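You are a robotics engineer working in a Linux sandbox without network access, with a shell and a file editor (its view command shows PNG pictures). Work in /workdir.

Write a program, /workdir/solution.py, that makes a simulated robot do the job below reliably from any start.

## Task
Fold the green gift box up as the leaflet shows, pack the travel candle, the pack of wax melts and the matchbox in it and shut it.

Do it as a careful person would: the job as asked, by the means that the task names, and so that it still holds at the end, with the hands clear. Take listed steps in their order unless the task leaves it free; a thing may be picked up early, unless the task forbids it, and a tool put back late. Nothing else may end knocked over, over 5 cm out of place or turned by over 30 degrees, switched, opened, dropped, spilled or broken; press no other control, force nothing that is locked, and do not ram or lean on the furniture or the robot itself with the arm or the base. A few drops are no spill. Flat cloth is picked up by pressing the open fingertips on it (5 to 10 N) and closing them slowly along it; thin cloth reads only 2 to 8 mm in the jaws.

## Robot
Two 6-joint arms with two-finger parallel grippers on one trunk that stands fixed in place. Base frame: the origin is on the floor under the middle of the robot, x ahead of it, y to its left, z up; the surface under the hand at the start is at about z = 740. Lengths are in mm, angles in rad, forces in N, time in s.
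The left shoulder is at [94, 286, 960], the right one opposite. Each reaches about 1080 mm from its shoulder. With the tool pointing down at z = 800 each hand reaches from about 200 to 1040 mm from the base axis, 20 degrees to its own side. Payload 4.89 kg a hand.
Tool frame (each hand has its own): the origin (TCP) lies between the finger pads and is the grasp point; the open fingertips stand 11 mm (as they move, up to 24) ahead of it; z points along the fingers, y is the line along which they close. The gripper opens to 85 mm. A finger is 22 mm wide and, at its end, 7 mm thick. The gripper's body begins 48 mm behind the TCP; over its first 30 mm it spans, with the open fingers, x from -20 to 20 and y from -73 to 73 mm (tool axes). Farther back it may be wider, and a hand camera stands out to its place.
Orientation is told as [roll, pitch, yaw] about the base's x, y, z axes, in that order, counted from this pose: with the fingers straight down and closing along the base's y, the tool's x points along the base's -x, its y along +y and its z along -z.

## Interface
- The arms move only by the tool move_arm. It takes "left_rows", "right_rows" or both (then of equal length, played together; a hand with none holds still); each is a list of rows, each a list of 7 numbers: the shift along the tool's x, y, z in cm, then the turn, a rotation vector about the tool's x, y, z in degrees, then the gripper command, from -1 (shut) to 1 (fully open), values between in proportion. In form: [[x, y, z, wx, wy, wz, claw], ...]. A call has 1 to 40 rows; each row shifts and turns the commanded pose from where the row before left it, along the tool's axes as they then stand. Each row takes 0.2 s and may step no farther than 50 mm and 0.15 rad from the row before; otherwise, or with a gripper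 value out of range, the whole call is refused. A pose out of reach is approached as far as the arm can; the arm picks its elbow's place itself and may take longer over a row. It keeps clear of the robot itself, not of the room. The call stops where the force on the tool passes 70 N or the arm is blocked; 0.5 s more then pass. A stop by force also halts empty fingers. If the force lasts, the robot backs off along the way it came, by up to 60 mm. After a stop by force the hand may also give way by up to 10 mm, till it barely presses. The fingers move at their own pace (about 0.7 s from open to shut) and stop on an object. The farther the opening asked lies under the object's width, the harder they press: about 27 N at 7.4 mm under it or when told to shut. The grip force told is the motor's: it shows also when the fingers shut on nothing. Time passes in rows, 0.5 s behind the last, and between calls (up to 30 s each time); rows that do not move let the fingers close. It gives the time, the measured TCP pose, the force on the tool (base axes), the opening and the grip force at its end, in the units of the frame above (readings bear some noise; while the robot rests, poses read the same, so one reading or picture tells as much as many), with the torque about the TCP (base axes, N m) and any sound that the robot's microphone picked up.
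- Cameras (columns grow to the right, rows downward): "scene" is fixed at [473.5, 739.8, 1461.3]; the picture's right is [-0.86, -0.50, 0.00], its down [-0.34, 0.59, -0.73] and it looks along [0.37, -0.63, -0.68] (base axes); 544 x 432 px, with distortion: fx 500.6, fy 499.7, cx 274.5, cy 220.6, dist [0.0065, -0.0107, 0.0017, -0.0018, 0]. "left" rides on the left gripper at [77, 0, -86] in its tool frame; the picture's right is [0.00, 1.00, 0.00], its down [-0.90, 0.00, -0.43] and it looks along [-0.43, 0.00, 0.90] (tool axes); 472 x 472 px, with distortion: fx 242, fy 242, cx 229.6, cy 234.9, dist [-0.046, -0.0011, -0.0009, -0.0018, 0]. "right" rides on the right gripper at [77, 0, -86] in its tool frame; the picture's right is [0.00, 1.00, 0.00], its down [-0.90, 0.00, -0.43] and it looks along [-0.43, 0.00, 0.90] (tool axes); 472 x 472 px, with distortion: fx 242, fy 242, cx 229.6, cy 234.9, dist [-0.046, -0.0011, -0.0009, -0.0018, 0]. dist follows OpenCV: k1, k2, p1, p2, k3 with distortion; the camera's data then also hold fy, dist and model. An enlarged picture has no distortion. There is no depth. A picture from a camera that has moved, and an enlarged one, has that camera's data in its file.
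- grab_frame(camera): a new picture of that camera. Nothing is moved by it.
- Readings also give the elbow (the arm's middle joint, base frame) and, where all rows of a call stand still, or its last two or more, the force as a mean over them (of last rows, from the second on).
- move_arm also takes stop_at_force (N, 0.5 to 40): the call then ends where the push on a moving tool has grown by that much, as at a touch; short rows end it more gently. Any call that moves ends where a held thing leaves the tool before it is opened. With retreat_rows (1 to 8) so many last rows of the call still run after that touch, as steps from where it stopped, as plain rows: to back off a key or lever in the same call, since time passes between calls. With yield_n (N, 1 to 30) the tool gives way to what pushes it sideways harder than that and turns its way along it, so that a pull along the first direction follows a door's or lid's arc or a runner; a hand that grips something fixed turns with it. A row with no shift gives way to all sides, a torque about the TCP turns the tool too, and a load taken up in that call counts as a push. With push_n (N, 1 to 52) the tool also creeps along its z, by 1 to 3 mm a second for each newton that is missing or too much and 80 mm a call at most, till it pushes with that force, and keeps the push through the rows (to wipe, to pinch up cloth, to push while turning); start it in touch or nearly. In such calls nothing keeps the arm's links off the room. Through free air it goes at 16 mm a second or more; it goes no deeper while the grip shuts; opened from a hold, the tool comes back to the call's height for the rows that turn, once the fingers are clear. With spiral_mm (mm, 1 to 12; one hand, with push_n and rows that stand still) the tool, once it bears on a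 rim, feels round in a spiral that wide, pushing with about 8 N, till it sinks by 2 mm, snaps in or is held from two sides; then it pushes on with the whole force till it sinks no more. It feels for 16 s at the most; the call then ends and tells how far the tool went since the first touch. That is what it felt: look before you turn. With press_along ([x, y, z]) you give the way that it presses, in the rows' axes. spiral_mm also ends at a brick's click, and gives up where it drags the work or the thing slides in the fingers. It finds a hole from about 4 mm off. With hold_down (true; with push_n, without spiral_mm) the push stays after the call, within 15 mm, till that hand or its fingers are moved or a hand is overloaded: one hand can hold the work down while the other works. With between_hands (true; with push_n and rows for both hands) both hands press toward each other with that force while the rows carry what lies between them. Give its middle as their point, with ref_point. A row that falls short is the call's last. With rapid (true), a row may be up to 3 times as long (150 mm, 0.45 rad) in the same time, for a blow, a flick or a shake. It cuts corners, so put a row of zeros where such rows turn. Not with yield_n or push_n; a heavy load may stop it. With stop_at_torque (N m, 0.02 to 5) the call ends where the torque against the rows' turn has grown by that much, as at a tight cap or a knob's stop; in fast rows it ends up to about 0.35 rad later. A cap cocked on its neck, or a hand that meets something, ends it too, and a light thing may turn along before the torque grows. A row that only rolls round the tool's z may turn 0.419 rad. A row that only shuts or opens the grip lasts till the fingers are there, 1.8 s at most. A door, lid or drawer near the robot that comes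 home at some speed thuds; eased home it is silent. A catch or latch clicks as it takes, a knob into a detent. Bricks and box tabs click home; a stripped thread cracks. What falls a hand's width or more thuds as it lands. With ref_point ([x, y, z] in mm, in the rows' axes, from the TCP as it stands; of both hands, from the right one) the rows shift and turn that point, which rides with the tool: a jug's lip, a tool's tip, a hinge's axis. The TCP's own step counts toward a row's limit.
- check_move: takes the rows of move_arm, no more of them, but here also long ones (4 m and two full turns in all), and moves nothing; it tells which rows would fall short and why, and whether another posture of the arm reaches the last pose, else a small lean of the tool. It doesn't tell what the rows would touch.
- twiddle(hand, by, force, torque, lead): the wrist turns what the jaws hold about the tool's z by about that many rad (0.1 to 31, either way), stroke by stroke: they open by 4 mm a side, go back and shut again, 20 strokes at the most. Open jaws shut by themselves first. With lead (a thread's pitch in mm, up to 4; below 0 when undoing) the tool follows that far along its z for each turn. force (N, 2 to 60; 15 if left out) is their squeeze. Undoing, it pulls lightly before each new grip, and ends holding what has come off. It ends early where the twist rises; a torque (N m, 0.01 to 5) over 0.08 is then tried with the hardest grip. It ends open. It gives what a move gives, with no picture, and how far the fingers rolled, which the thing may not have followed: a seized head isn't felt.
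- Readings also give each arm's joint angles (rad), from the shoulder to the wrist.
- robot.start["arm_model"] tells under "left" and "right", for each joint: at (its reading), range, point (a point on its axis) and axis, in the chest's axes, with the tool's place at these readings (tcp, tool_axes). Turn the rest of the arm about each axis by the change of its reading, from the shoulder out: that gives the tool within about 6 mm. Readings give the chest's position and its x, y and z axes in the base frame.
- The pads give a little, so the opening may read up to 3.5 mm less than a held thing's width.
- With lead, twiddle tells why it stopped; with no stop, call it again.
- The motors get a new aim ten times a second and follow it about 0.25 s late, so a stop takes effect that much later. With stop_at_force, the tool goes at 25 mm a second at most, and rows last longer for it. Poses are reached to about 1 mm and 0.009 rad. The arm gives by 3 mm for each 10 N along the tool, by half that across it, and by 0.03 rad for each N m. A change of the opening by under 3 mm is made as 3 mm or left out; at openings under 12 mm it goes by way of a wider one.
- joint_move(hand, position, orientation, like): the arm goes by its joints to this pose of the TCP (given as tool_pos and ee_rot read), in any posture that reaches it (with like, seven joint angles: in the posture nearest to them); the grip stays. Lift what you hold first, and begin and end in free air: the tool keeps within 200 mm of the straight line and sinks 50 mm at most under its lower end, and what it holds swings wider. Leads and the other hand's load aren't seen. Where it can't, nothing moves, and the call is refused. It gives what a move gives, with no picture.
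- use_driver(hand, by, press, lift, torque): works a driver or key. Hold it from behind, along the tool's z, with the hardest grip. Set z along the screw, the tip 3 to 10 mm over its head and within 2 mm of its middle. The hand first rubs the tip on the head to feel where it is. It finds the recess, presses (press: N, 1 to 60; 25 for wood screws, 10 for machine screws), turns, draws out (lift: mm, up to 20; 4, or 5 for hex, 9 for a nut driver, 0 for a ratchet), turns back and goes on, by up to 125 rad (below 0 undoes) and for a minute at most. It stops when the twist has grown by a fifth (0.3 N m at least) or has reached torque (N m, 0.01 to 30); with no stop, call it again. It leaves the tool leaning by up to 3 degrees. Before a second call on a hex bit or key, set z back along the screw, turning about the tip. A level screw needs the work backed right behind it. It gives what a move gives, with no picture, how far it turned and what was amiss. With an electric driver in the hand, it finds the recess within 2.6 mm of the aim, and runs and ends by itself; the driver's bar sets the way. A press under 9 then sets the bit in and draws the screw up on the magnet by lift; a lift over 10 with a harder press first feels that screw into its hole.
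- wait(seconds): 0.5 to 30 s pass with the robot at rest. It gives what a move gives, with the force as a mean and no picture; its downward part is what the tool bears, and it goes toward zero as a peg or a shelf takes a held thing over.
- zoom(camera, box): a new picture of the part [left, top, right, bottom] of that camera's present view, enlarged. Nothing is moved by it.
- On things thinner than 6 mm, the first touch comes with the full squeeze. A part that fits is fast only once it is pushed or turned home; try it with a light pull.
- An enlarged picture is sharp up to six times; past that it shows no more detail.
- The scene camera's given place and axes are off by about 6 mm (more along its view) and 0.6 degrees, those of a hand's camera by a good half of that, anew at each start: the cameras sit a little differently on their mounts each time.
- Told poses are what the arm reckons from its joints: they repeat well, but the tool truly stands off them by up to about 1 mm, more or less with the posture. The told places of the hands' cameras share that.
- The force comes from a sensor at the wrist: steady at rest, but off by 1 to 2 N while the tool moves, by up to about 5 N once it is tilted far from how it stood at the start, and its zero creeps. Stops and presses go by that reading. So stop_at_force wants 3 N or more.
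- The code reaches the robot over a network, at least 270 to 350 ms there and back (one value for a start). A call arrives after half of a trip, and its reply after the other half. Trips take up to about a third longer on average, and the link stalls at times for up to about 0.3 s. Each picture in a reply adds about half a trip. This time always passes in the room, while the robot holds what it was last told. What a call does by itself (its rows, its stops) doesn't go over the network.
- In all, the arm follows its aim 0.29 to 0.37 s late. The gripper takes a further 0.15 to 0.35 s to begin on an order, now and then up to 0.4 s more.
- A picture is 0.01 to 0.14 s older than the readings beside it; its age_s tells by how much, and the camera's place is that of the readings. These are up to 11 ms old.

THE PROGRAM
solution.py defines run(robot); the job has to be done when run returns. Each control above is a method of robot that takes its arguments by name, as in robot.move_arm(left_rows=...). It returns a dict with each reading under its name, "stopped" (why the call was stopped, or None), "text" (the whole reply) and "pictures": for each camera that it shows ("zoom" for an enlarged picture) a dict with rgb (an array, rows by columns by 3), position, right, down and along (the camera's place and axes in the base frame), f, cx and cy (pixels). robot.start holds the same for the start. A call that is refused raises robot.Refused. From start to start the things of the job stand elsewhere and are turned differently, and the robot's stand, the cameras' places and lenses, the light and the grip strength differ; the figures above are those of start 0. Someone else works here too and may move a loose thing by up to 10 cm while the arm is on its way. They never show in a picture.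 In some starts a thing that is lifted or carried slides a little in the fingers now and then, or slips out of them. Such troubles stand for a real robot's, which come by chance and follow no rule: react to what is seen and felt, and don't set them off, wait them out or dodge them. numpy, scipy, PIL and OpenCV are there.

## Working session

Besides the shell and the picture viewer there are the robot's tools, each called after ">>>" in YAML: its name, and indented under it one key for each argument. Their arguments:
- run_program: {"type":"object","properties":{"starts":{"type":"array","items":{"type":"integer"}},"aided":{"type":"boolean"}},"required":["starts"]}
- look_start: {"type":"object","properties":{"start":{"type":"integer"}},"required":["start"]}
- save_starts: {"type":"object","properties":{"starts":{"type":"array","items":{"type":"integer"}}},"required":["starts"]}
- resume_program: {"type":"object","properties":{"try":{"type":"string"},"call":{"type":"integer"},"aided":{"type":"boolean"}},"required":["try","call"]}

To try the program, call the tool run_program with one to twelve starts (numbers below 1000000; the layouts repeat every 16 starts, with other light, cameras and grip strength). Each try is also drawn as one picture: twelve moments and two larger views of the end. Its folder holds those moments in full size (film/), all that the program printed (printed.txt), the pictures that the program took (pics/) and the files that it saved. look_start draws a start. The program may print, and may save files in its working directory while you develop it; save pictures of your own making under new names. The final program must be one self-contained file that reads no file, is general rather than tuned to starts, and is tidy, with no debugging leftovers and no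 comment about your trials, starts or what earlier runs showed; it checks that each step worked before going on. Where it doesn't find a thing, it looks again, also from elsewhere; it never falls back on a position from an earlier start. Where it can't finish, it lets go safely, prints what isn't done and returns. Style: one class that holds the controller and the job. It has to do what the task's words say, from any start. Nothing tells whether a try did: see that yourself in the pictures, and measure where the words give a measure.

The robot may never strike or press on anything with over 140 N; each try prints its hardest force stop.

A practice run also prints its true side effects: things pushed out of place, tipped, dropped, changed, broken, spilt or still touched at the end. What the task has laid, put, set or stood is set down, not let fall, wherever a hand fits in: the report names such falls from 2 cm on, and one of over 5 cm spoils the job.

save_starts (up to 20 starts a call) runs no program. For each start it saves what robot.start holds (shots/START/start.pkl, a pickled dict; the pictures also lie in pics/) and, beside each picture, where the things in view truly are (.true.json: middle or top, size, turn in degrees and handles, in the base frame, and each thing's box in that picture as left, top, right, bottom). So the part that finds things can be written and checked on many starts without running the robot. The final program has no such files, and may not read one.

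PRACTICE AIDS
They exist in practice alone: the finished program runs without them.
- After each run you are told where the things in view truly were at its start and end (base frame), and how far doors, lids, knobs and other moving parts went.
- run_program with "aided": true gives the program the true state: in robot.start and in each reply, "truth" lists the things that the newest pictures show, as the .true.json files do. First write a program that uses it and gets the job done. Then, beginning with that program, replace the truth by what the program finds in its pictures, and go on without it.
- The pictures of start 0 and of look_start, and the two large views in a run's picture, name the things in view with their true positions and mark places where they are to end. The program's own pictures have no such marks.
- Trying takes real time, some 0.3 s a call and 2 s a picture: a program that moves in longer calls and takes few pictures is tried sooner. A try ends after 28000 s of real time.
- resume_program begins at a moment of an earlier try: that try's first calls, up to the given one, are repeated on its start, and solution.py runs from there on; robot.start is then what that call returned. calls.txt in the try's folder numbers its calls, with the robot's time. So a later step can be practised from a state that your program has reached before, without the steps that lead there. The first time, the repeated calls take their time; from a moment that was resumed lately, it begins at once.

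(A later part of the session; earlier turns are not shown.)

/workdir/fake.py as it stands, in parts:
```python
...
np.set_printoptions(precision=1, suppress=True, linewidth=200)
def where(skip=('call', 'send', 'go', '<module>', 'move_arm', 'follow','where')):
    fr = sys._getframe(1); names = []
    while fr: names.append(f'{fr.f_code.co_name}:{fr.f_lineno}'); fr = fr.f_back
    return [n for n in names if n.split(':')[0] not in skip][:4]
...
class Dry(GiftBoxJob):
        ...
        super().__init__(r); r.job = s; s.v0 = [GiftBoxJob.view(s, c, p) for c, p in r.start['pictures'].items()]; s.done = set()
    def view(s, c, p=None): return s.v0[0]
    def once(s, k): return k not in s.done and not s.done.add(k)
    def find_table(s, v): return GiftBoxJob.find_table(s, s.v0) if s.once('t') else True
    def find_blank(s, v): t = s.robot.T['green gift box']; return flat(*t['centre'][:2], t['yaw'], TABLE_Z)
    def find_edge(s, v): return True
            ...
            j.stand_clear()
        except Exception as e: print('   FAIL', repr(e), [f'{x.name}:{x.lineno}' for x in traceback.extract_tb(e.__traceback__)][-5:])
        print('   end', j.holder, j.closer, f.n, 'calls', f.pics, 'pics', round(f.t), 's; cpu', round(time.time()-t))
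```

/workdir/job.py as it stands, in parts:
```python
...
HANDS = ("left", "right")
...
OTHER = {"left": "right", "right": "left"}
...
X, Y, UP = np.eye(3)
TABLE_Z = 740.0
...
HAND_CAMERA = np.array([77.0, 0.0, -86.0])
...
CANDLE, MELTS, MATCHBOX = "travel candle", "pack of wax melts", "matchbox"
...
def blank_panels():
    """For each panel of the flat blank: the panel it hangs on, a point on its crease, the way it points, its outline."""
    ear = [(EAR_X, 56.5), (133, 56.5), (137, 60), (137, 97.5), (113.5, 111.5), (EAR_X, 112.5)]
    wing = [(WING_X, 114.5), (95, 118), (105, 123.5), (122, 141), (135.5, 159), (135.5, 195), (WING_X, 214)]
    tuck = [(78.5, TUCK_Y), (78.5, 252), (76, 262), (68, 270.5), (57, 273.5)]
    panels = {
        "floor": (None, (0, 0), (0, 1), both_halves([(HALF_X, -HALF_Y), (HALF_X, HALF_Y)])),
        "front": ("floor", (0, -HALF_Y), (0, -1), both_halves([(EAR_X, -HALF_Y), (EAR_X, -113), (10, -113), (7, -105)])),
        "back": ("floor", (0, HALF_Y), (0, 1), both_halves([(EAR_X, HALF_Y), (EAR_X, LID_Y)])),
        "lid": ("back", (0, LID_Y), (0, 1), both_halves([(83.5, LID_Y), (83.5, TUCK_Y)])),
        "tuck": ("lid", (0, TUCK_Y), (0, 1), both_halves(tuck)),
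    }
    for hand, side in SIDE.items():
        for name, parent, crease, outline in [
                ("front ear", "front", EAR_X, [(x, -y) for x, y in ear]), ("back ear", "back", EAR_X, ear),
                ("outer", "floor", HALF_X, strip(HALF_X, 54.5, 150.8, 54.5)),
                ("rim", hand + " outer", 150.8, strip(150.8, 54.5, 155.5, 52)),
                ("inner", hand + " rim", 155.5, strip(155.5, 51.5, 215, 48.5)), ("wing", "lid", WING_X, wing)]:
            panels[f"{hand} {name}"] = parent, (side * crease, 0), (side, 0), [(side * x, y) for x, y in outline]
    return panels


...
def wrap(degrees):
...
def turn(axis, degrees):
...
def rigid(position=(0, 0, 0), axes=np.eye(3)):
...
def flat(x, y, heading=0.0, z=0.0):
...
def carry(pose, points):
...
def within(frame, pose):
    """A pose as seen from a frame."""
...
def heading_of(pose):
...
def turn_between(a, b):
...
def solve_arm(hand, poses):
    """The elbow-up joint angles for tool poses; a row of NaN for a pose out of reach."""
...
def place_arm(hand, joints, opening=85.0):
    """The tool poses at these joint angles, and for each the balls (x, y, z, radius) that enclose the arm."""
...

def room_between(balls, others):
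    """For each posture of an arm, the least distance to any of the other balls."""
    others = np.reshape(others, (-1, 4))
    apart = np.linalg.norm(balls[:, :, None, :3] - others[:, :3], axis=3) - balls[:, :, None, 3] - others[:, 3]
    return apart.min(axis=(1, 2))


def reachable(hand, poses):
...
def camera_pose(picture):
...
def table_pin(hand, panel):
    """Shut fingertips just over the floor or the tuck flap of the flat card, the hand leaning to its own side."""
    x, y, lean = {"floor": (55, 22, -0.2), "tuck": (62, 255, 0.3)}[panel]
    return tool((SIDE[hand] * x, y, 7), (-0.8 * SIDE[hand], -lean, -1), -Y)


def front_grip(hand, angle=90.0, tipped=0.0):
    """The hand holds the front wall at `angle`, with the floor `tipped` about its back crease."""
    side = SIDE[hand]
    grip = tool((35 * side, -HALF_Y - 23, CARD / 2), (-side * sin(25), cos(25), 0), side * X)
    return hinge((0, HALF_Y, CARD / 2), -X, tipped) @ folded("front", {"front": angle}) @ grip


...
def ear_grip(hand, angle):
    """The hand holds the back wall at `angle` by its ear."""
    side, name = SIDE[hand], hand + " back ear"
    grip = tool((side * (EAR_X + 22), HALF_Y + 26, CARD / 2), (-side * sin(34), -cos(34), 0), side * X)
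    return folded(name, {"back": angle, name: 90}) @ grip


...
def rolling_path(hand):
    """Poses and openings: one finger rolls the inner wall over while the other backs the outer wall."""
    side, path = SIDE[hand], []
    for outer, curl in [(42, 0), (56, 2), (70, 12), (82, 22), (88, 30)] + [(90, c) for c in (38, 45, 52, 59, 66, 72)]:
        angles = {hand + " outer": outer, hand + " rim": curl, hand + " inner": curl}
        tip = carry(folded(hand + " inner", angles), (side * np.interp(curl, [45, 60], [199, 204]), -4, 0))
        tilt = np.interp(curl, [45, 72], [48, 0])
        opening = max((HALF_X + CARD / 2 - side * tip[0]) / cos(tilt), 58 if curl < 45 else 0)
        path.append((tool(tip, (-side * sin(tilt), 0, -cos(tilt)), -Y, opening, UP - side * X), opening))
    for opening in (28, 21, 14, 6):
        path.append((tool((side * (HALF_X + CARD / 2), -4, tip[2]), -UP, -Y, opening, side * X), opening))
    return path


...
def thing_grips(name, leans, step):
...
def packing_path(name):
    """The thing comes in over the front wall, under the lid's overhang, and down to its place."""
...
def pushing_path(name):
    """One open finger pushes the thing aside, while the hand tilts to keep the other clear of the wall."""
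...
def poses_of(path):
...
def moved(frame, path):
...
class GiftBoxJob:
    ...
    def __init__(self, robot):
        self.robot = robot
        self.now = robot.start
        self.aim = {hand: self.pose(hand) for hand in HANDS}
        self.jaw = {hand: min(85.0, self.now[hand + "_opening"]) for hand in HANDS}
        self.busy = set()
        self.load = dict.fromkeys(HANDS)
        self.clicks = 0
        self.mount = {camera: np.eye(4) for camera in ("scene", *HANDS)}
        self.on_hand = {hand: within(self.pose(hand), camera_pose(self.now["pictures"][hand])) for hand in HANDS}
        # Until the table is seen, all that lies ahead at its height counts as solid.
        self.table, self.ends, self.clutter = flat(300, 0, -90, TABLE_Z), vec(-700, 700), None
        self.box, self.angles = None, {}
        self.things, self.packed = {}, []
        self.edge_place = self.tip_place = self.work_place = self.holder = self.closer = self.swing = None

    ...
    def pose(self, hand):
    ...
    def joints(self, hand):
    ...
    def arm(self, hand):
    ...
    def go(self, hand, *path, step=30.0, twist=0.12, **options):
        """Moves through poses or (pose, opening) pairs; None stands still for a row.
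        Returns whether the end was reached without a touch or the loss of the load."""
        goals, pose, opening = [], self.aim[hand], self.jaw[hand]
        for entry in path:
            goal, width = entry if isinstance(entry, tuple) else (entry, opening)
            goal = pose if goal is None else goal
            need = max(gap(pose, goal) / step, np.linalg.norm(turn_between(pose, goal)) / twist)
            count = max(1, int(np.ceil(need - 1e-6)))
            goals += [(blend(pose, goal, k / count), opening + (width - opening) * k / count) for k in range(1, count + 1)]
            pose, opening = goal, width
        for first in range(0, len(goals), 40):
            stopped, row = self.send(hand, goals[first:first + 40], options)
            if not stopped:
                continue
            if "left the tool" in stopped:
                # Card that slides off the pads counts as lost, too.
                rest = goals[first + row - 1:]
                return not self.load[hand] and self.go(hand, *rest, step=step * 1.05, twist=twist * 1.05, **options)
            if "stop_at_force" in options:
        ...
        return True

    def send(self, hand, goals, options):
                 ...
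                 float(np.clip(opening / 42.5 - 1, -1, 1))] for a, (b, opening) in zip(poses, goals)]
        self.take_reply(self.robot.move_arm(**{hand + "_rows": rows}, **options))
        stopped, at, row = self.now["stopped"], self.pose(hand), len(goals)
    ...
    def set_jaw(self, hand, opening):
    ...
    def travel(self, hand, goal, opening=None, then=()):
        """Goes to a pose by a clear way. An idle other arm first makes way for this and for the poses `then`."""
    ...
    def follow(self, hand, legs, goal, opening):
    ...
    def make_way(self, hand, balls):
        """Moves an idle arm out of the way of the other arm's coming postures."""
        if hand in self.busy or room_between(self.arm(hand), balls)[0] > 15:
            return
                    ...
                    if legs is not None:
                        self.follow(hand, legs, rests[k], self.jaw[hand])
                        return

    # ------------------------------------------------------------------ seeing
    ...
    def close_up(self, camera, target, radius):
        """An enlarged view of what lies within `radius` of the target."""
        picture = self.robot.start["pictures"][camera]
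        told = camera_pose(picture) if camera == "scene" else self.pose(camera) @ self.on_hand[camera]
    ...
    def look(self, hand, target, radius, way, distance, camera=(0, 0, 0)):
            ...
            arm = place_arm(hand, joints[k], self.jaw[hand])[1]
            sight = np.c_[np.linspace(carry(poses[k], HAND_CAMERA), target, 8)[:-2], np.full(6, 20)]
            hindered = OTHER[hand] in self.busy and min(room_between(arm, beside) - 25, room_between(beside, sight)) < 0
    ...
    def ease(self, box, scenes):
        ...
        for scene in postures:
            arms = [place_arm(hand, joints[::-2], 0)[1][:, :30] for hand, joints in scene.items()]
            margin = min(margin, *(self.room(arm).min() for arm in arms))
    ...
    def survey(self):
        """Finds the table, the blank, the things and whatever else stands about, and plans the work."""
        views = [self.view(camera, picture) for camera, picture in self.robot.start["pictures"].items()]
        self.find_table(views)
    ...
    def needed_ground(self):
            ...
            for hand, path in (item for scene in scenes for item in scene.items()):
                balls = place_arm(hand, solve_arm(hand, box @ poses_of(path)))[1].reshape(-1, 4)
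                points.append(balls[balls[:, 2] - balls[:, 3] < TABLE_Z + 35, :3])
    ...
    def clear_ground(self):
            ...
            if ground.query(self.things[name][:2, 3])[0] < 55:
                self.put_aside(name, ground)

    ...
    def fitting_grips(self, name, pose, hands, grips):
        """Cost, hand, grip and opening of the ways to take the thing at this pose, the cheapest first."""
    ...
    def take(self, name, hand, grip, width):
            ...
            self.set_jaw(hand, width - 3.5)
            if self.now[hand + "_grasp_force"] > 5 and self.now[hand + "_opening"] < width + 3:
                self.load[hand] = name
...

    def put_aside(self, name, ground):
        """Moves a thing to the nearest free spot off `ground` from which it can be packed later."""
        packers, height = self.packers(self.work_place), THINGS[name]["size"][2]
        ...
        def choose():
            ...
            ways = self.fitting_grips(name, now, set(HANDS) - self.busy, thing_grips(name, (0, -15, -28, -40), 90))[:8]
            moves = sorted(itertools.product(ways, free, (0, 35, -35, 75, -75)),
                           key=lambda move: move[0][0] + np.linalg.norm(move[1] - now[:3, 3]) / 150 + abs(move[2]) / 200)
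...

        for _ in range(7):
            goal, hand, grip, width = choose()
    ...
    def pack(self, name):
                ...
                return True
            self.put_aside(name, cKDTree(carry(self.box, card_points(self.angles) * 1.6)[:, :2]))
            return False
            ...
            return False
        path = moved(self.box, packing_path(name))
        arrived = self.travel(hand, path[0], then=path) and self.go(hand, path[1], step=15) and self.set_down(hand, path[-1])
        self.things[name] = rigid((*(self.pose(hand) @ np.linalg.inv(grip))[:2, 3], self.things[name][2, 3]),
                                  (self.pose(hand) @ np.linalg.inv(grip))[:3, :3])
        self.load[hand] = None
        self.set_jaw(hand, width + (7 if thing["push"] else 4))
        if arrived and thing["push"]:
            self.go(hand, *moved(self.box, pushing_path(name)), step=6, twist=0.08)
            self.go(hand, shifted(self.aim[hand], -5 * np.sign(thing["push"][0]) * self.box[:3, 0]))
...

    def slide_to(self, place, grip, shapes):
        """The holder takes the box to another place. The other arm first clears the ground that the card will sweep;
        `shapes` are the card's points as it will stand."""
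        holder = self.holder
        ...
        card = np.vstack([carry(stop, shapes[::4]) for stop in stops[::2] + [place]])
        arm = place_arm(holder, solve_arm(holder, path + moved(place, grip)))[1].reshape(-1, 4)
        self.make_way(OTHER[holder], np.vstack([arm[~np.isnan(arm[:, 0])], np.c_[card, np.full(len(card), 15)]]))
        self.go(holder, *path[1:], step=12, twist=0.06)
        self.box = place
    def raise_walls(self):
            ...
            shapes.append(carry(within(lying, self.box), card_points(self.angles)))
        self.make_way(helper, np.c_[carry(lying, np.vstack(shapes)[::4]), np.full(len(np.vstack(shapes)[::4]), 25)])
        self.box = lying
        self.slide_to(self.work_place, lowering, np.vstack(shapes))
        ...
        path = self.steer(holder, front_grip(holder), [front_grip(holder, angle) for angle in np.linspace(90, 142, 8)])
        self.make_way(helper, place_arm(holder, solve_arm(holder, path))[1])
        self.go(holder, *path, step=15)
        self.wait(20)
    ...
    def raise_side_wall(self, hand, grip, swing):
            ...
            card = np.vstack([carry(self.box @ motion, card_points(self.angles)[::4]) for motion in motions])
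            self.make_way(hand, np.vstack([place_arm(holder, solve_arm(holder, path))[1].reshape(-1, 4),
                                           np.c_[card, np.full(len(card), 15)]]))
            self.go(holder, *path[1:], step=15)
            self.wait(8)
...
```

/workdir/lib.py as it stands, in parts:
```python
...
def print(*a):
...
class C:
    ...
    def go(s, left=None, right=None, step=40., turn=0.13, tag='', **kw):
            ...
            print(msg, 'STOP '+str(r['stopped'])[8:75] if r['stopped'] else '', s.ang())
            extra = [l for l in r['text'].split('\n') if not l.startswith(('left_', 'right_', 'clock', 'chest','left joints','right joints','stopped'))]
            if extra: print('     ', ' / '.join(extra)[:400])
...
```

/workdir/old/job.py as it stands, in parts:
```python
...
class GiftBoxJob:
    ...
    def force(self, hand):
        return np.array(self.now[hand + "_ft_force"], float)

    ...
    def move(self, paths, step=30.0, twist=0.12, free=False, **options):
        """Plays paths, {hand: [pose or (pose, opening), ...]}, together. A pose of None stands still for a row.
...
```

```bash
cd /workdir && python3 - <<'E'
p='parts/e_plan.py'; s=open(p).read()
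s=s.replace("place_arm(hand, joints[::-2], 0)","place_arm(hand, joints[[*range(0, len(joints), 2), -1]], 0)")
open(p,'w').write(s)
p='parts/c_move.py'; s=open(p).read()
s=s.replace('''        self.on_hand = {hand: within(self.pose(hand), camera_pose(self.now["pictures"][hand])) for hand in HANDS}
''','''        self.first_pictures = robot.start["pictures"]
        self.on_hand = {hand: within(self.pose(hand), camera_pose(self.first_pictures[hand])) for hand in HANDS}
''')
s=s.replace('''        for first in range(0, len(goals), 40):
''','''        if hand not in self.yielding:
            self.make_way(OTHER[hand], swept(hand, [pose for pose, _ in goals[::-2]]))
        for first in range(0, len(goals), 40):
''')
s=s.replace('''        self.busy = set()
''','''        self.busy, self.yielding = set(), set()
''')
s=s.replace('''                        self.follow(hand, legs, rests[k], self.jaw[hand])
                        return
''','''                        self.yielding.add(hand)
                        self.follow(hand, legs, rests[k], self.jaw[hand])
                        self.yielding.clear()
                        return
''')
s=s.replace("if hand in self.busy or room_between(self.arm(hand), balls)[0] > 15:","if hand in self.busy or not len(balls) or room_between(self.arm(hand), balls)[0] > 15:")
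open(p,'w').write(s)
p='parts/a_head.py'; s=open(p).read()
s=s.replace('''def room_between(''','''def swept(hand, poses):
    """The balls that enclose the arm at any of these tool poses."""
    balls = place_arm(hand, solve_arm(hand, poses))[1].reshape(-1, 4)
    return balls[~np.isnan(balls[:, 0])]


def as_balls(points, radius):
    return np.c_[points, np.full(len(points), radius)]


def room_between(''')
open(p,'w').write(s)
p='parts/d_see.py'; s=open(p).read()
s=s.replace('picture = self.robot.start["pictures"][camera]','picture = self.first_pictures[camera]')
s=s.replace("sight = np.c_[np.linspace(carry(poses[k], HAND_CAMERA), target, 8)[:-2], np.full(6, 20)]","sight = as_balls(np.linspace(carry(poses[k], HAND_CAMERA), target, 8)[:-2], 20)")
open(p,'w').write(s)
p='parts/f_things.py'; s=open(p).read()
s=s.replace('self.robot.start["pictures"].items()','self.first_pictures.items()')
s=s.replace("balls = place_arm(hand, solve_arm(hand, box @ poses_of(path)))[1].reshape(-1, 4)","balls = swept(hand, box @ poses_of(path))")
a=s.index("            moves = sorted("); b=s.index("        for _ in range(7):")
s=s[:a]+'''            moves = [(way[0] + np.linalg.norm(spot - now[:3, 3]) / 150 + abs(change) / 200, spot, change, *way[1:])
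                     for way in ways for spot in free for change in (0, 35, -35, 75, -75)]
            best = np.inf,
            for cost, spot, change, hand, *grip in sorted(moves, key=lambda move: move[0]):
                if cost >= best[0]:
                    break
                goal = rigid(spot, now[:3, :3] @ turn(UP, change))
                if reachable(hand, goal @ grip[0]) and self.fitting_grips(name, goal, [hand], [grip]):
                    cost += detour * (not self.fitting_grips(name, goal, packers, thing_grips(name, (10,), 180)))
                    best = min(best, (cost, goal, hand, *grip), key=lambda move: move[0])
            if len(best) == 1:
                raise RuntimeError(f"the {name} cannot be moved to a free spot")
            return best[1:]

'''+s[b:]
s=s.replace('''    def put_aside(self, name, ground):
        """Moves a thing to the nearest free spot off `ground` from which it can be packed later."""''','''    def put_aside(self, name, ground, detour):
        """Moves a thing to a near free spot off `ground`. A spot from which it cannot be packed costs `detour` more."""''')
s=s.replace("self.put_aside(name, ground)","self.put_aside(name, ground, 1.5)").replace("* 1.6)[:, :2]))","* 1.6)[:, :2]), 20)")
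s=s.replace('''        path = moved(self.box, packing_path(name))
        arrived = self.travel(hand, path[0], then=path) and''','''        path = moved(self.box, packing_path(name))
        push = moved(self.box, pushing_path(name)) if thing["push"] else []
        arrived = self.travel(hand, path[0], then=path + push) and''')
s=s.replace('''        self.set_jaw(hand, width + (7 if thing["push"] else 4))
        if arrived and thing["push"]:
            self.go(hand, *moved(self.box, pushing_path(name)), step=6, twist=0.08)''','''        self.set_jaw(hand, width + (7 if push else 4))
        if arrived and push:
            self.go(hand, *push, step=6, twist=0.08)''')
open(p,'w').write(s)
p='parts/g_fold.py'; s=open(p).read()
s=s.replace('''        arm = place_arm(holder, solve_arm(holder, path + moved(place, grip)))[1].reshape(-1, 4)
        self.make_way(OTHER[holder], np.vstack([arm[~np.isnan(arm[:, 0])], np.c_[card, np.full(len(card), 15)]]))
''','''        self.make_way(OTHER[holder], np.vstack([swept(holder, path + moved(place, then)), as_balls(card, 15)]))
''').replace("def slide_to(self, place, grip, shapes)","def slide_to(self, place, then, shapes)")
s=s.replace('''The other arm first clears the ground that the card will sweep;
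        `shapes` are the card's points as it will stand."""''','''The other arm first clears the way for this, for the holder's
        poses `then`, and for the card, whose points are `shapes`."""''')
s=s.replace('''        self.make_way(helper, np.c_[carry(lying, np.vstack(shapes)[::4]), np.full(len(np.vstack(shapes)[::4]), 25)])
''','''        self.make_way(helper, as_balls(carry(lying, np.vstack(shapes)[::4]), 25))
''')
s=s.replace('''        self.make_way(helper, place_arm(holder, solve_arm(holder, path))[1])
''','')
s=s.replace('''            self.make_way(hand, np.vstack([place_arm(holder, solve_arm(holder, path))[1].reshape(-1, 4),
                                           np.c_[card, np.full(len(card), 15)]]))
''','''            self.make_way(hand, np.vstack([swept(holder, path), as_balls(card, 15)]))
''')
open(p,'w').write(s)
E
./build; cat > dev.py <<'E'
import builtins, pickle, sys, os, glob, time, traceback
from job import *
np.set_printoptions(precision=1, suppress=True, linewidth=200)
def log(*a):
    with open('log.txt', 'a') as f: builtins.print(*a, file=f)
SHORT={'front wall':'F','back wall':'B','lid':'LID','tuck flap':'TUCK'}
MINE={'front':'F','back':'B','lid':'LID','tuck':'TUCK'}
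for s in ('left','right'):
    for n,m,k in (('front ear','front ear','fe'),('back ear','back ear','be'),('outer wall','outer','o'),('wall top','rim','t'),('inner wall','inner','i'),('lid wing','wing','w')):
        SHORT[f'{s} {n}']=MINE[f'{s} {m}']=s[0].upper()+k
class Spy:
    """wraps the robot: logs calls, keeps the truth"""
    def __init__(s, robot):
        s._r = robot; s.Refused = robot.Refused; s.start = dict(robot.start); s.truth = {}; s.n = 0; s.shown = {}; s.take(robot.start)
    def take(s, r):
        s.fresh = set()
        for t in r.get('truth') or []:
            n = t['name'].replace('green gift box ', ''); n = SHORT.get(n, n); s.truth[n] = t; s.fresh.add(n)
    def state(s, everything=False):
        out = []
        for n in sorted(s.fresh):
            t = s.truth[n]
            if 'now' in t:
                if abs(t['now']-s.shown.get(n, 0)) > 2.5 or (everything and abs(t['now']) > 1): out.append(f"{n}={t['now']:.0f}"); s.shown[n] = t['now']
            elif 'centre' in t:
                v = np.array([*t['centre'], t['yaw'], t.get('tilt', 0)])
                if np.abs(v-s.shown.get(n, 1e9)).max() > 2.5: out.append(f"{n.split()[-1]}@"+','.join(f'{x:.0f}' for x in v)); s.shown[n] = v
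        return ' '.join(out)
    def __getattr__(s, name):
        f = getattr(s._r, name)
        def call(**kw):
            r = f(**kw); s.n += 1; s.take(r)
            fr = sys._getframe(1); names = []
            while fr and len(names) < 14: names.append(fr.f_code.co_name); fr = fr.f_back
            who = [n for n in names if n not in ('send', 'follow', 'go', 'call', '<lambda>', '<dictcomp>', '<listcomp>', '<genexpr>', '<module>', 'run', 'g')][:2]
            msg = f"[{s.n}] {'<'.join(who)}"; note = ''
            for h in HANDS:
                if h+'_rows' in kw:
                    F = np.array(r[h+'_ft_force']); msg += f' {h[0].upper()}'
                    if np.linalg.norm(F) > 7: note += f' F={F}'
                    if r[h+'_grasp_force'] > 3 and r[h+'_opening'] > .2 and 'set_jaw' in who: note += f" o={r[h+'_opening']}"
            if r.get('stopped'): note += ' STOP '+r['stopped'][8:62]
            extra = [l for l in r['text'].split('\n') if l and not l.startswith(('left_', 'right_', 'clock', 'chest', 'left joints', 'right joints', 'stopped', 'stops so'))]
            if extra and name in ('move_arm', 'wait'): note += ' !'+' / '.join(extra)[:140]
            st = s.state()
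            if st or note: log(msg+note, st)
            return r
        return call
class Dev(GiftBoxJob):
    def __init__(s, robot, resume=None, until=None, cheat=False):
        spy = Spy(robot); s.first_step = 0; s.until = until
        if resume:
            t, k = resume.split(':')
            d, spy.n, spy.truth = pickle.load(open(glob.glob(f'/workdir/runs/{t}_*/mark_{k}.pkl')[0], 'rb')); s.__dict__.update(d); s.robot = spy; s.first_step = int(k); s.until = until
        else: super().__init__(spy)
        s.spy = spy; s.cheat = cheat
    def steps(s):
        def wrapped(k, what, f):
            def g():
                d = {a: v for a, v in s.__dict__.items() if a not in ('robot', 'spy')}
                pickle.dump((d, s.spy.n, s.spy.truth), open(f'mark_{k}.pkl', 'wb')); log(f'=== {k} {what}: call {s.spy.n} t={s.now["clock"]:.0f}')
                try: f()
                except BaseException as e: log('FAIL', repr(e), [f'{x.name}:{x.lineno}' for x in traceback.extract_tb(e.__traceback__)][-6:]); raise
            return what, g
        return [wrapped(k, *x) for k, x in enumerate(super().steps())][s.first_step:s.until]
    def true_box(s):
        b = s.spy.truth.get('green gift box'); return None if b is None else flat(*b['centre'][:2], b['yaw'], TABLE_Z)
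    def plan(s):
        super().plan(); W = lambda p: '(%.0f,%.0f,%.0f)' % (*within(s.table, p)[:2, 3], heading_of(within(s.table, p)))
        log(f'table {heading_of(s.table):.1f} d={s.table[:2,3]@s.table[:2,1]:.0f} ends {s.ends} clutter {s.clutter.n} blank {W(s.box)} edge {W(s.edge_place)} tip {W(s.tip_place)} work {W(s.work_place)}', s.holder, s.closer, s.swing)
    def keep(s, tag, views, *more):
        pickle.dump(([{k: v.astype('f2') if k == 'colour' else v for k, v in w.items()} for w in views if w], dict(s.mount), s.spy.truth, *more), open(f'v_{s.spy.n}_{tag}.pkl', 'wb'))
    def search_box(s, views, creases):
        s.keep('box', views, s.box, dict(s.angles), creases); return super().search_box(views, creases)
    def find_clutter(s, views):
        s.keep('survey', views, s.table, s.ends, s.box, s.things); return super().find_clutter(views)
    def fit_box(s, views, box, angles, creases, cameras):
        b, a, q = super().fit_box(views, box, angles, creases, cameras); T = s.spy.truth; t = s.true_box()
        err = '' if t is None else 'err %.1f,%.1f,%.1f' % (*within(t, b)[:2, 3], heading_of(within(t, b)))
        log(f'   fit[{s.spy.n}] {len(views)}v q={q:.2f} {err}', *(f"{MINE[c]} {a[c]:.0f}/{T.get(MINE[c], {}).get('now', np.nan):.0f}" for c in creases))
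        if s.cheat and t is not None and not cameras:
            return t, {**a, **{c: T[MINE[c]]['now'] for c in creases if MINE[c] in T}}, 1
        return b, a, q
    def spot_things(s, names, views, near=None):
        s.keep('thing', views, list(names), near, s.table, s.ends); ok = super().spot_things(names, views, near); T = s.spy.truth
        log(f'   spot[{s.spy.n}]', ok, *(f"{n.split()[-1]} {(s.things[n][:2,3]-T[n]['centre'][:2]).round(1)}"+('' if n == CANDLE else f" {wrap(2*(heading_of(s.things[n])-T[n]['yaw']))/2:.0f}") for n in names if n in s.things and n in T))
        return ok
    def send(s, h, goals, options):
        r = super().send(h, goals, options)
        e = s.pose(h)[:3, 3]-s.aim[h][:3, 3]; a = np.degrees(np.linalg.norm(turn_between(s.pose(h), s.aim[h])))
        if 'push_n' not in options and (np.linalg.norm(e) > 7 or a > 2): log(f'    {h} off by {e} {a:.1f}deg')
        return r
E
cat > solution.py <<'E'
import sys; sys.path.insert(0,'/workdir')
from dev import *
def run(robot): Dev(robot, until=3).run()
E
sed -i "s/def view(s, c, p=None): return s.v0\[0\]/def view(s, c, p=None): return s.v0[0]/" fake.py; (python3 fake.py 0 2 3 6 > /tmp/o1 & python3 fake.py 8 13 14 7 > /tmp/o2; wait); cat /tmp/o1 /tmp/o2 | cut -c1-330
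```

```text
== 0
   take melts right lean 0 w40 True   take matchbox left lean 28 w56 True   take candle left lean 10 w56 True   take melts right lean 10 w40 True   take matchbox right lean 10 w36 True   end right left 314 calls 54 pics 859 s; cpu 8
== 2
   take candle left lean 10 w56 True   take melts right lean 0 w40 True   take melts left lean 10 w40 True   take matchbox right lean 0 w36 True   take matchbox left lean 10 w36 True   end left left 311 calls 54 pics 843 s; cpu 15
== 3
   take candle left lean 10 w56 True   take melts right lean 28 w72 True   take melts left lean 10 w40 True   take matchbox right lean 0 w56 True   take matchbox left lean 10 w36 True   end left left 335 calls 60 pics 912 s; cpu 11
== 6
   3 ['travel:714', 'look:802', 'roam:1066', 'survey:1138'] {'right room': (-124, 0)}
   take candle left lean 10 w56 True   take melts right lean 40 w40 True   take melts left lean 10 w40 True   take matchbox right lean 15 w56 True   take matchbox left lean 10 w36 True   end left left 309 calls 54 pics 854 s; cpu 13
== 8
   take melts right lean 0 w40 True   take matchbox right lean 0 w36 True   take candle left lean 28 w56 True   take candle left lean 10 w56 True   take melts right lean 10 w40 True   take matchbox right lean 10 w36 True   end right left 322 calls 55 pics 871 s; cpu 12
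== 13
   take candle right lean 0 w56 True   take matchbox right lean 0 w56 True   take candle right lean 10 w56 True   take melts right lean 10 w40 True   take matchbox right lean 10 w36 True   end right right 334 calls 60 pics 907 s; cpu 12
== 14
   take melts right lean 0 w40 True   take matchbox right lean 0 w36 True   take candle right lean 28 w56 True   take candle right lean 10 w56 True   take melts right lean 10 w40 True   take matchbox right lean 10 w36 True   end right right 338 calls 59 pics 913 s; cpu 12
== 7
   take candle left lean 0 w56 True   take matchbox right lean 0 w36 True   take candle left lean 10 w56 True   take melts right lean 15 w40 True   take melts right lean 10 w40 True   take matchbox right lean 10 w36 True   end right left 331 calls 57 pics 880 s; cpu 8
```

```bash
cd /workdir && cat > solution.py <<'E'
import sys; sys.path.insert(0,'/workdir')
from dev import *
def run(robot): Dev(robot, cheat=True).run()
E
cat lg
```

```text
#!/bin/bash
d=$(ls -d /workdir/runs/* | tail -1); cat $d/log.txt | grep -v "off by \[ *-*0\. *-*0\. *5\.\]" | tail -${1:-200} | cut -c1-${2:-190}
```

>>> run_program:
  starts: [0,2]
  aided: true

```text
start 0: the program ran to its end; ended at 573 s after 190 calls; force stops 0; side effects: none; picture: runs/032_start0/film.png
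truly, at the start (base frame, mm): green gift box middle [723.0, 197.0, 741.0], turned -80.0 degrees; travel candle middle [932.0, 410.0, 753.0], turned -36.0 degrees; green gift box inside top [727.0, 198.0, 742.0], turned -80.0 degrees; pack of wax melts middle [807.0, -87.0, 749.0], turned -152.0 degrees; matchbox middle [899.0, -40.0, 748.0], turned -161.0 degrees; green gift box left front ear middle [624.0, 293.0, 741.0], turned to -0.0 degrees (shut 90.0, open 0.0); green gift box left inner wall middle [692.0, 379.0, 741.0], turned to 0.0 degrees (shut 90.0, open 0.0); green gift box left wall top middle [697.0, 348.0, 741.0], turned to 0.0 degrees (shut 90.0, open 0.0); green gift box left outer wall middle [703.0, 316.0, 741.0], turned to -0.0 degrees (shut 90.0, open 0.0); green gift box front wall middle [641.0, 183.0, 741.0], turned to 0.0 degrees (shut 90.0, open 0.0); green gift box right inner wall middle [754.0, 14.0, 741.0], turned to 0.0 degrees (shut 90.0, open 0.0); green gift box left back ear middle [785.0, 321.0, 741.0], turned to 0.0 degrees (shut 90.0, open 0.0); green gift box right front ear middle [661.0, 73.0, 741.0], turned to -0.0 degrees (shut 90.0, open 0.0); green gift box right wall top middle [749.0, 46.0, 741.0], turned to 0.0 degrees (shut 90.0, open 0.0); green gift box right outer wall middle [743.0, 78.0, 741.0], turned to -0.0 degrees (shut 90.0, open 0.0); green gift box back wall middle [805.0, 211.0, 741.0], turned to -0.0 degrees (shut 90.0, open 0.0)
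truly, at the end (base frame, mm): green gift box middle [679.0, 102.0, 741.0], turned -85.0 degrees; travel candle middle [932.0, 410.0, 753.0], turned -36.0 degrees; green gift box inside top [683.0, 102.0, 742.0], turned -85.0 degrees; pack of wax melts middle [887.0, -162.0, 749.0], turned -152.0 degrees; matchbox middle [811.0, -263.0, 748.0], turned -161.0 degrees; green gift box right wall top middle [687.0, 13.0, 801.0], turned to 85.7 degrees (shut 90.0, open 0.0); green gift box right front ear middle [654.0, 11.0, 771.0], turned to 89.5 degrees (shut 90.0, open 0.0); green gift box right inner wall middle [687.0, 16.0, 772.0], turned to 93.5 degrees (shut 90.0, open 0.0); green gift box right outer wall middle [687.0, 11.0, 771.0], turned to 89.5 degrees (shut 90.0, open 0.0); green gift box right lid wing middle [750.0, 2.0, 854.0], turned to -0.6 degrees (shut 90.0, open 0.0); green gift box right back ear middle [719.0, 16.0, 771.0], turned to 89.4 degrees (shut 90.0, open 0.0); green gift box front wall middle [623.0, 97.0, 771.0], turned to 84.6 degrees (shut 90.0, open 0.0); green gift box lid middle [741.0, 107.0, 853.0], turned to -0.6 degrees (shut 90.0, open 0.0); green gift box back wall middle [735.0, 106.0, 771.0], turned to 86.1 degrees (shut 90.0, open 0.0); green gift box tuck flap middle [747.0, 108.0, 932.0], turned to 0.2 degrees (shut 90.0, open 0.0); green gift box left front ear middle [639.0, 186.0, 771.0], turned to 91.8 degrees (shut 90.0, open 0.0)
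truly, parts that move: green gift box left front ear turns from 90 (shut) to 0 (open) degrees: -0 at the start, -4.7 to 155.1 on the way, 91.8 at the end; green gift box left inner wall turns from 90 (shut) to 0 (open) degrees: 0 at the start, 0 to 0 on the way, -0 at the end; green gift box left wall top turns from 90 (shut) to 0 (open) degrees: 0 at the start, 0 to 0 on the way, -0 at the end; green gift box left outer wall turns from 90 (shut) to 0 (open) degrees: -0 at the start, -0.8 to 0.7 on the way, 0.2 at the end; green gift box front wall turns from 90 (shut) to 0 (open) degrees: 0 at the start, -2.2 to 141.9 on the way, 84.6 at the end; green gift box right inner wall turns from 90 (shut) to 0 (open) degrees: 0 at the start, 0 to 105.2 on the way, 93.5 at the end; green gift box left back ear turns from 90 (shut) to 0 (open) degrees: 0 at the start, 0 to 159 on the way, 90.1 at the end; green gift box right front ear turns from 90 (shut) to 0 (open) degrees: -0 at the start, -4.7 to 156 on the way, 89.5 at the end
Stopped, as the left outer wall does not come off the table. Not done: raise the side walls and roll the inner walls in; pack the things; fold the lid's wings; fold the tuck flap; shut the lid.

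start 2: the program ran to its end; ended at 512 s after 157 calls; force stops 0; side effects: none; picture: runs/032_start2/film.png
truly, at the start (base frame, mm): green gift box middle [767.0, 232.0, 741.0], turned -102.0 degrees; travel candle middle [928.0, 431.0, 753.0], turned 119.0 degrees; green gift box inside top [771.0, 231.0, 742.0], turned -102.0 degrees; pack of wax melts middle [805.0, -198.0, 749.0], turned -20.0 degrees; matchbox middle [907.0, -194.0, 748.0], turned 156.0 degrees; green gift box left front ear middle [711.0, 358.0, 741.0], turned to -0.0 degrees (shut 90.0, open 0.0); green gift box front wall middle [686.0, 249.0, 741.0], turned to 0.0 degrees (shut 90.0, open 0.0); green gift box left wall top middle [799.0, 382.0, 741.0], turned to 0.0 degrees (shut 90.0, open 0.0); green gift box left inner wall middle [806.0, 413.0, 741.0], turned to 0.0 degrees (shut 90.0, open 0.0); green gift box left outer wall middle [792.0, 350.0, 741.0], turned to -0.0 degrees (shut 90.0, open 0.0); green gift box left back ear middle [871.0, 324.0, 741.0], turned to 0.0 degrees (shut 90.0, open 0.0); green gift box right front ear middle [664.0, 139.0, 741.0], turned to -0.0 degrees (shut 90.0, open 0.0); green gift box right inner wall middle [729.0, 51.0, 741.0], turned to 0.0 degrees (shut 90.0, open 0.0); green gift box back wall middle [849.0, 215.0, 741.0], turned to -0.0 degrees (shut 90.0, open 0.0); green gift box right outer wall middle [742.0, 113.0, 741.0], turned to -0.0 degrees (shut 90.0, open 0.0)
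truly, at the end (base frame, mm): green gift box middle [739.0, 153.0, 741.0], turned -89.0 degrees; travel candle middle [928.0, 431.0, 753.0], turned 119.0 degrees; green gift box inside top [743.0, 153.0, 742.0], turned -89.0 degrees; pack of wax melts middle [805.0, -198.0, 749.0], turned -20.0 degrees; matchbox middle [907.0, -194.0, 748.0], turned 156.0 degrees; green gift box left wall top middle [737.0, 242.0, 801.0], turned to 85.9 degrees (shut 90.0, open 0.0); green gift box left front ear middle [704.0, 241.0, 772.0], turned to 89.5 degrees (shut 90.0, open 0.0); green gift box left inner wall middle [737.0, 239.0, 772.0], turned to 93.3 degrees (shut 90.0, open 0.0); green gift box left outer wall middle [737.0, 244.0, 771.0], turned to 89.5 degrees (shut 90.0, open 0.0); green gift box left lid wing middle [794.0, 259.0, 855.0], turned to 7.8 degrees (shut 90.0, open 0.0); green gift box left back ear middle [768.0, 242.0, 771.0], turned to 89.5 degrees (shut 90.0, open 0.0); green gift box front wall middle [682.0, 152.0, 770.0], turned to 84.1 degrees (shut 90.0, open 0.0); green gift box lid middle [799.0, 154.0, 853.0], turned to -1.2 degrees (shut 90.0, open 0.0); green gift box back wall middle [794.0, 154.0, 771.0], turned to 87.0 degrees (shut 90.0, open 0.0); green gift box tuck flap middle [805.0, 155.0, 932.0], turned to 0.5 degrees (shut 90.0, open 0.0); green gift box right front ear middle [708.0, 65.0, 772.0], turned to 92.0 degrees (shut 90.0, open 0.0)
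truly, parts that move: green gift box left front ear turns from 90 (shut) to 0 (open) degrees: -0 at the start, -3.9 to 155.6 on the way, 89.5 at the end; green gift box front wall turns from 90 (shut) to 0 (open) degrees: 0 at the start, -2.8 to 141 on the way, 84.1 at the end; green gift box left wall top turns from 90 (shut) to 0 (open) degrees: 0 at the start, 0 to 101.2 on the way, 85.9 at the end; green gift box left inner wall turns from 90 (shut) to 0 (open) degrees: 0 at the start, 0 to 103.7 on the way, 93.3 at the end; green gift box left outer wall turns from 90 (shut) to 0 (open) degrees: -0 at the start, -0 to 90.4 on the way, 89.5 at the end; green gift box left back ear turns from 90 (shut) to 0 (open) degrees: 0 at the start, -0.8 to 162 on the way, 89.5 at the end; green gift box right front ear turns from 90 (shut) to 0 (open) degrees: -0 at the start, -3.9 to 155.4 on the way, 92 at the end; green gift box right inner wall turns from 90 (shut) to 0 (open) degrees: 0 at the start, 0 to 0.1 on the way, 0.1 at the end
Stopped, as the right outer wall does not come off the table. Not done: raise the side walls and roll the inner walls in; pack the things; fold the lid's wings; fold the tuck flap; shut the lid.
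```

```bash
cd /workdir; cut -c1-175 runs/032_start0/log.txt
```

```text
=== 0 find the blank and the things: call 0 t=0
[1] travel<look L box@723,197,741,-80,0 matchbox@899,-40,748,-161,0 melts@807,-87,749,-152,0 candle@932,410,753,-36,0
   spot[5] True candle [ 1.4 -1.3] melts [-1.9  3.8] 0 matchbox [-2.5  4.7] -0
   fit[7] 2v q=0.82 err -1.3,-4.0,-0.4
table -90.0 d=591 ends [-737.6  452.5] clutter 3243 blank (-142,132,10) edge (-48,26,0) tip (12,0,-8) work (-48,90,5) right left 0
=== 1 take up the blank: call 7 t=10
   spot[8] False candle [-3.6  0.1] melts [-1.9  3.8] 0 matchbox [-5.8  0.7] -1
   spot[10] True melts [-2.7  1.7] 0
[13] set_jaw<take R o=39.5 
[14] take<put_aside R melts@806,-85,784,-151,0
[15] travel<put_aside R melts@887,-163,784,-152,0 candle@1170,-270,795,180,0
[16] set_down<put_aside R melts@887,-162,758,-152,0
[17] set_down<put_aside R STOP in row 8 (right hand): the force on the tool changed b melts@887,-162,749,-152,0
   spot[21] True matchbox [ 0.5 -0.5] -1
[24] set_jaw<take L o=55.9 
[25] take<put_aside L matchbox@899,-40,783,-161,0
[27] travel<put_aside L matchbox@811,-262,784,-161,0
[28] set_down<put_aside L matchbox@811,-262,758,-161,0
[29] set_down<put_aside L STOP in row 8 (left hand): the force on the tool changed by matchbox@811,-263,749,-161,0
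[35] press<drag L F=[-2.6  0.5  7.5] 
[36] press<drag L F=[1.4 3.7 8.5] box@637,111,741,-88,0
   fit[40] 2v q=0.78 err -1.7,-2.7,-0.0
[43] press<drag L F=[-2.1  1.1  7.4] 
[44] press<drag L F=[2.9 1.  7. ] box@616,102,741,-89,0
   fit[48] 2v q=0.80 err -0.7,-1.4,-0.4
   fit[64] 7v q=0.99 err 0.5,0.1,-0.3 F 2/0
[67] press<pin L F=[-3.6  1.3 13. ] 
   fit[70] 2v q=1.01 err 0.4,0.6,-0.3 F 2/0
[73] set_jaw<grip_card R F=[-1.5 -3.8  5.8] o=1.9 F=29
[75] take_blank<_run_code R F=[-0.2 -2.6  6.6] F=49
=== 2 raise the front and back walls: call 75 t=157
[77] slide_to<raise_walls R box@593,42,741,-97,2
[78] travel<look L F=52
   fit[80] 2v q=1.05 err 1.5,0.4,0.1
[83] press<pin L F=[-5.6  1.2 18.9] 
[84] raise_walls<_run_code R B=137 F=-2 box@686,30,777,-97,137
[86] raise_walls<_run_code R B=78 F=12 box@636,36,795,-97,78
[90] slide_to<raise_walls R box@723,107,795,-86,80
[91] raise_walls<_run_code R B=67 F=90 box@679,102,741,-85,0
[92] raise_walls<_run_code R STOP in row 3 (right hand): the force on the tool changed b 
   fit[98] 3v q=1.01 err 0.1,1.1,0.1 B 68/67 LID -1/0
[99] raise_walls<_run_code R B=46 F=142
[100] wait<raise_walls Lfe=-5 Rfe=-5
[101] raise_walls<_run_code R B=58 F=90 Lfe=-1 Rfe=-1
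=== 3 fold the ears in: call 101 t=266
[103] sweep<fold_ears L B=63 Lbe=159
[105] sweep<fold_ears L Lbe=95
[108] sweep<fold_ears L Lfe=155
[110] sweep<fold_ears L Lfe=93
   fit[114] 2v q=1.00 err 0.1,0.7,-0.0 B 62/62 LID -0/-0 Lw 1/0 Lbe 90/95 Lfe 90/93
[117] set_jaw<grip_card L o=1.9 
[121] sweep<fold_ears R Rbe=160
[123] sweep<fold_ears R Rbe=96
[126] sweep<fold_ears R Rfe=156
[128] sweep<fold_ears R Rfe=93
   fit[132] 2v q=1.01 err -0.2,1.0,-0.1 B 63/63 LID -0/-0 Rw 0/-1 Rbe 91/96 Rfe 90/93
=== 4 raise the side walls and roll the inner walls in: call 132 t=389
[134] raise_side_wall<fold_side_walls L Ro=54 box@683,61,816,-85,55
[136] raise_side_wall<fold_side_walls L Ro=28 box@679,101,742,-85,0
   fit[139] 2v q=0.99 err -0.3,0.8,0.1 Ro 29/28 B 64/65 LID 0/-0
[141] raise_side_wall<fold_side_walls R Ro=88
[143] raise_side_wall<fold_side_walls R Ro=48
[145] set_jaw<withdraw L F=85
   fit[149] 2v q=1.00 err -0.4,1.1,0.3 B 65/65 LID -1/-1 F 86/85 Ro 49/48
[152] set_jaw<grip_card L o=1.9 Lbe=90
[153] fold_side_walls<_run_code L B=88
[154] roll_inner_wall<fold_side_walls R Ri=11 Ro=90 Rt=74
[155] roll_inner_wall<fold_side_walls R Rfe=90 Ri=40 Rt=102 box@676,102,741,-86,0
[156] roll_inner_wall<fold_side_walls R Rbe=93 Ri=46
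[157] roll_inner_wall<fold_side_walls R Ri=55
[158] roll_inner_wall<fold_side_walls R Rbe=89 Ri=66 Rt=99
[159] roll_inner_wall<fold_side_walls R Ri=101 Rt=75
[160] set_jaw<roll_inner_wall R o=6.5 Ri=105
[161] set_jaw<withdraw R Ri=96 Rt=83
[165] set_jaw<grip_card R o=6.5 
[166] set_jaw<withdraw L Rt=86
[169] raise_side_wall<fold_side_walls R box@675,142,816,-85,54
[171] raise_side_wall<fold_side_walls R box@679,101,741,-85,0
   fit[174] 2v q=1.02 err 0.6,0.4,-0.1 Lo 27/0 B 88/88 LID -0/-1
[176] raise_side_wall<fold_side_walls R box@675,141,816,-85,54
[178] raise_side_wall<fold_side_walls R box@679,102,741,-85,0
   fit[181] 2v q=1.02 err 0.8,-0.1,0.1 Lo 28/0 B 87/87 LID 0/-1
[183] raise_side_wall<fold_side_walls R box@676,141,817,-85,54
[185] raise_side_wall<fold_side_walls R box@680,102,741,-85,0
   fit[188] 2v q=1.04 err 0.8,-0.4,0.0 Lo 28/0 B 86/86 LID 0/-1
FAIL RuntimeError('the left outer wall does not come off the table') ['g:62', 'fold_side_walls:1556', 'raise_side_wall:1518']
[189] set_jaw<withdraw R Ri=94
```

```bash
cd /workdir && ls runs/032_start0 runs/032_start0/pics | head -60 | tr '\n' ' '; cat sheet; tail -30 runs/032_start2/log.txt | cut -c1-150
```

```text
runs/032_start0: calls.txt film film.png log.txt mark_0.pkl mark_1.pkl mark_2.pkl mark_3.pkl mark_4.pkl pics printed.txt solution.py v_10_thing.pkl v_114_box.pkl v_132_box.pkl v_139_box.pkl v_149_box.pkl v_174_box.pkl v_181_box.pkl v_188_box.pkl v_21_thing.pkl v_40_box.pkl v_48_box.pkl v_5_survey.pkl v_5_thing.pkl v_64_box.pkl v_70_box.pkl v_80_box.pkl v_8_thing.pkl v_98_box.pkl  runs/032_start0/pics: 000_left.json 000_left.png 000_right.json 000_right.png 000_scene.json 000_scene.png 002_zoom.json 002_zoom.png 005_zoom.json 005_zoom.png 006_scene.json 006_scene.png 008_zoom.json 008_zoom.png 009_scene.json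 009_scene.png 011_zoom.json 011_zoom.png 026_zoom.json 026_zoom.png 049_zoom.json 049_zoom.png 050_zoom.json 050_zoom.png 060_zoom.json 060_zoom.png 061_zoom.json #!/usr/bin/env python3
import sys,glob,cv2,numpy as np
d=sorted(glob.glob('/workdir/runs/*'))[-1]
n=int(sys.argv[1]) if len(sys.argv)>1 else 4; kind=sys.argv[2] if len(sys.argv)>2 else 'zoom'
f=sorted(glob.glob(d+f'/pics/*{kind}.png'))[-n:]
w=2 if n<=4 else 3
S=(500,400) if n<=4 else (400,320)
ims=[cv2.putText(cv2.resize(cv2.imread(x),S),x.split('/')[-1][:3],(4,20),0,.7,(0,255,255),2) for x in f]
while len(ims)%w: ims.append(ims[0]*0)
cv2.imwrite('/tmp/a.png',np.vstack([np.hstack(ims[i:i+w]) for i in range(0,len(ims),w)]))
=== 4 raise the side walls and roll the inner walls in: call 99 t=328
[101] raise_side_wall<fold_side_walls R Lo=54 box@718,187,816,-59,55
[103] raise_side_wall<fold_side_walls R box@739,153,741,-89,0
   fit[106] 2v q=1.01 err -1.0,-0.1,-0.0 Lo 28/54 B 64/65 LID 0/-1
[108] raise_side_wall<fold_side_walls L Lo=90
[110] raise_side_wall<fold_side_walls L Lo=49
[112] set_jaw<withdraw R F=84
   fit[116] 2v q=1.03 err 0.9,1.1,-0.2 B 66/65 LID -1/-1 F 86/84 Lo 49/49
[119] set_jaw<grip_card R o=2.0 Rbe=90
[120] fold_side_walls<_run_code R B=88
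[121] roll_inner_wall<fold_side_walls L Li=13 Lo=90 Lt=73
[122] roll_inner_wall<fold_side_walls L Lbe=94 Li=44 Lt=98
[123] roll_inner_wall<fold_side_walls L Lbe=92 Lfe=90 Li=50
[124] roll_inner_wall<fold_side_walls L Li=56 Lt=101
[125] roll_inner_wall<fold_side_walls L Li=73 Lt=93
[126] roll_inner_wall<fold_side_walls L Li=104 Lt=77
[127] set_jaw<roll_inner_wall L o=6.4 Li=99 Lt=81
[128] set_jaw<withdraw L Li=96
[129] withdraw<fold_side_walls L Lt=84
[132] set_jaw<grip_card L o=6.4 
[136] raise_side_wall<fold_side_walls L box@739,112,815,-89,54
[138] raise_side_wall<fold_side_walls L box@738,152,741,-89,0
   fit[141] 2v q=0.90 err -1.1,-0.3,-0.1 Ro 28/0 B 86/88 LID 1/-1
[143] raise_side_wall<fold_side_walls L box@739,113,817,-89,55
[145] raise_side_wall<fold_side_walls L box@739,153,741,-89,0
   fit[148] 2v q=0.88 err -0.5,0.2,0.2 Ro 29/0 B 87/88 LID 1/-1
[150] raise_side_wall<fold_side_walls L box@739,114,816,-89,54
[152] raise_side_wall<fold_side_walls L box@739,153,741,-89,0
   fit[155] 2v q=0.89 err -0.7,0.4,0.1 Ro 28/0 B 86/87 LID 1/-1
FAIL RuntimeError('the right outer wall does not come off the table') ['g:62', 'fold_side_walls:1556', 'raise_side_wall:1518']
```

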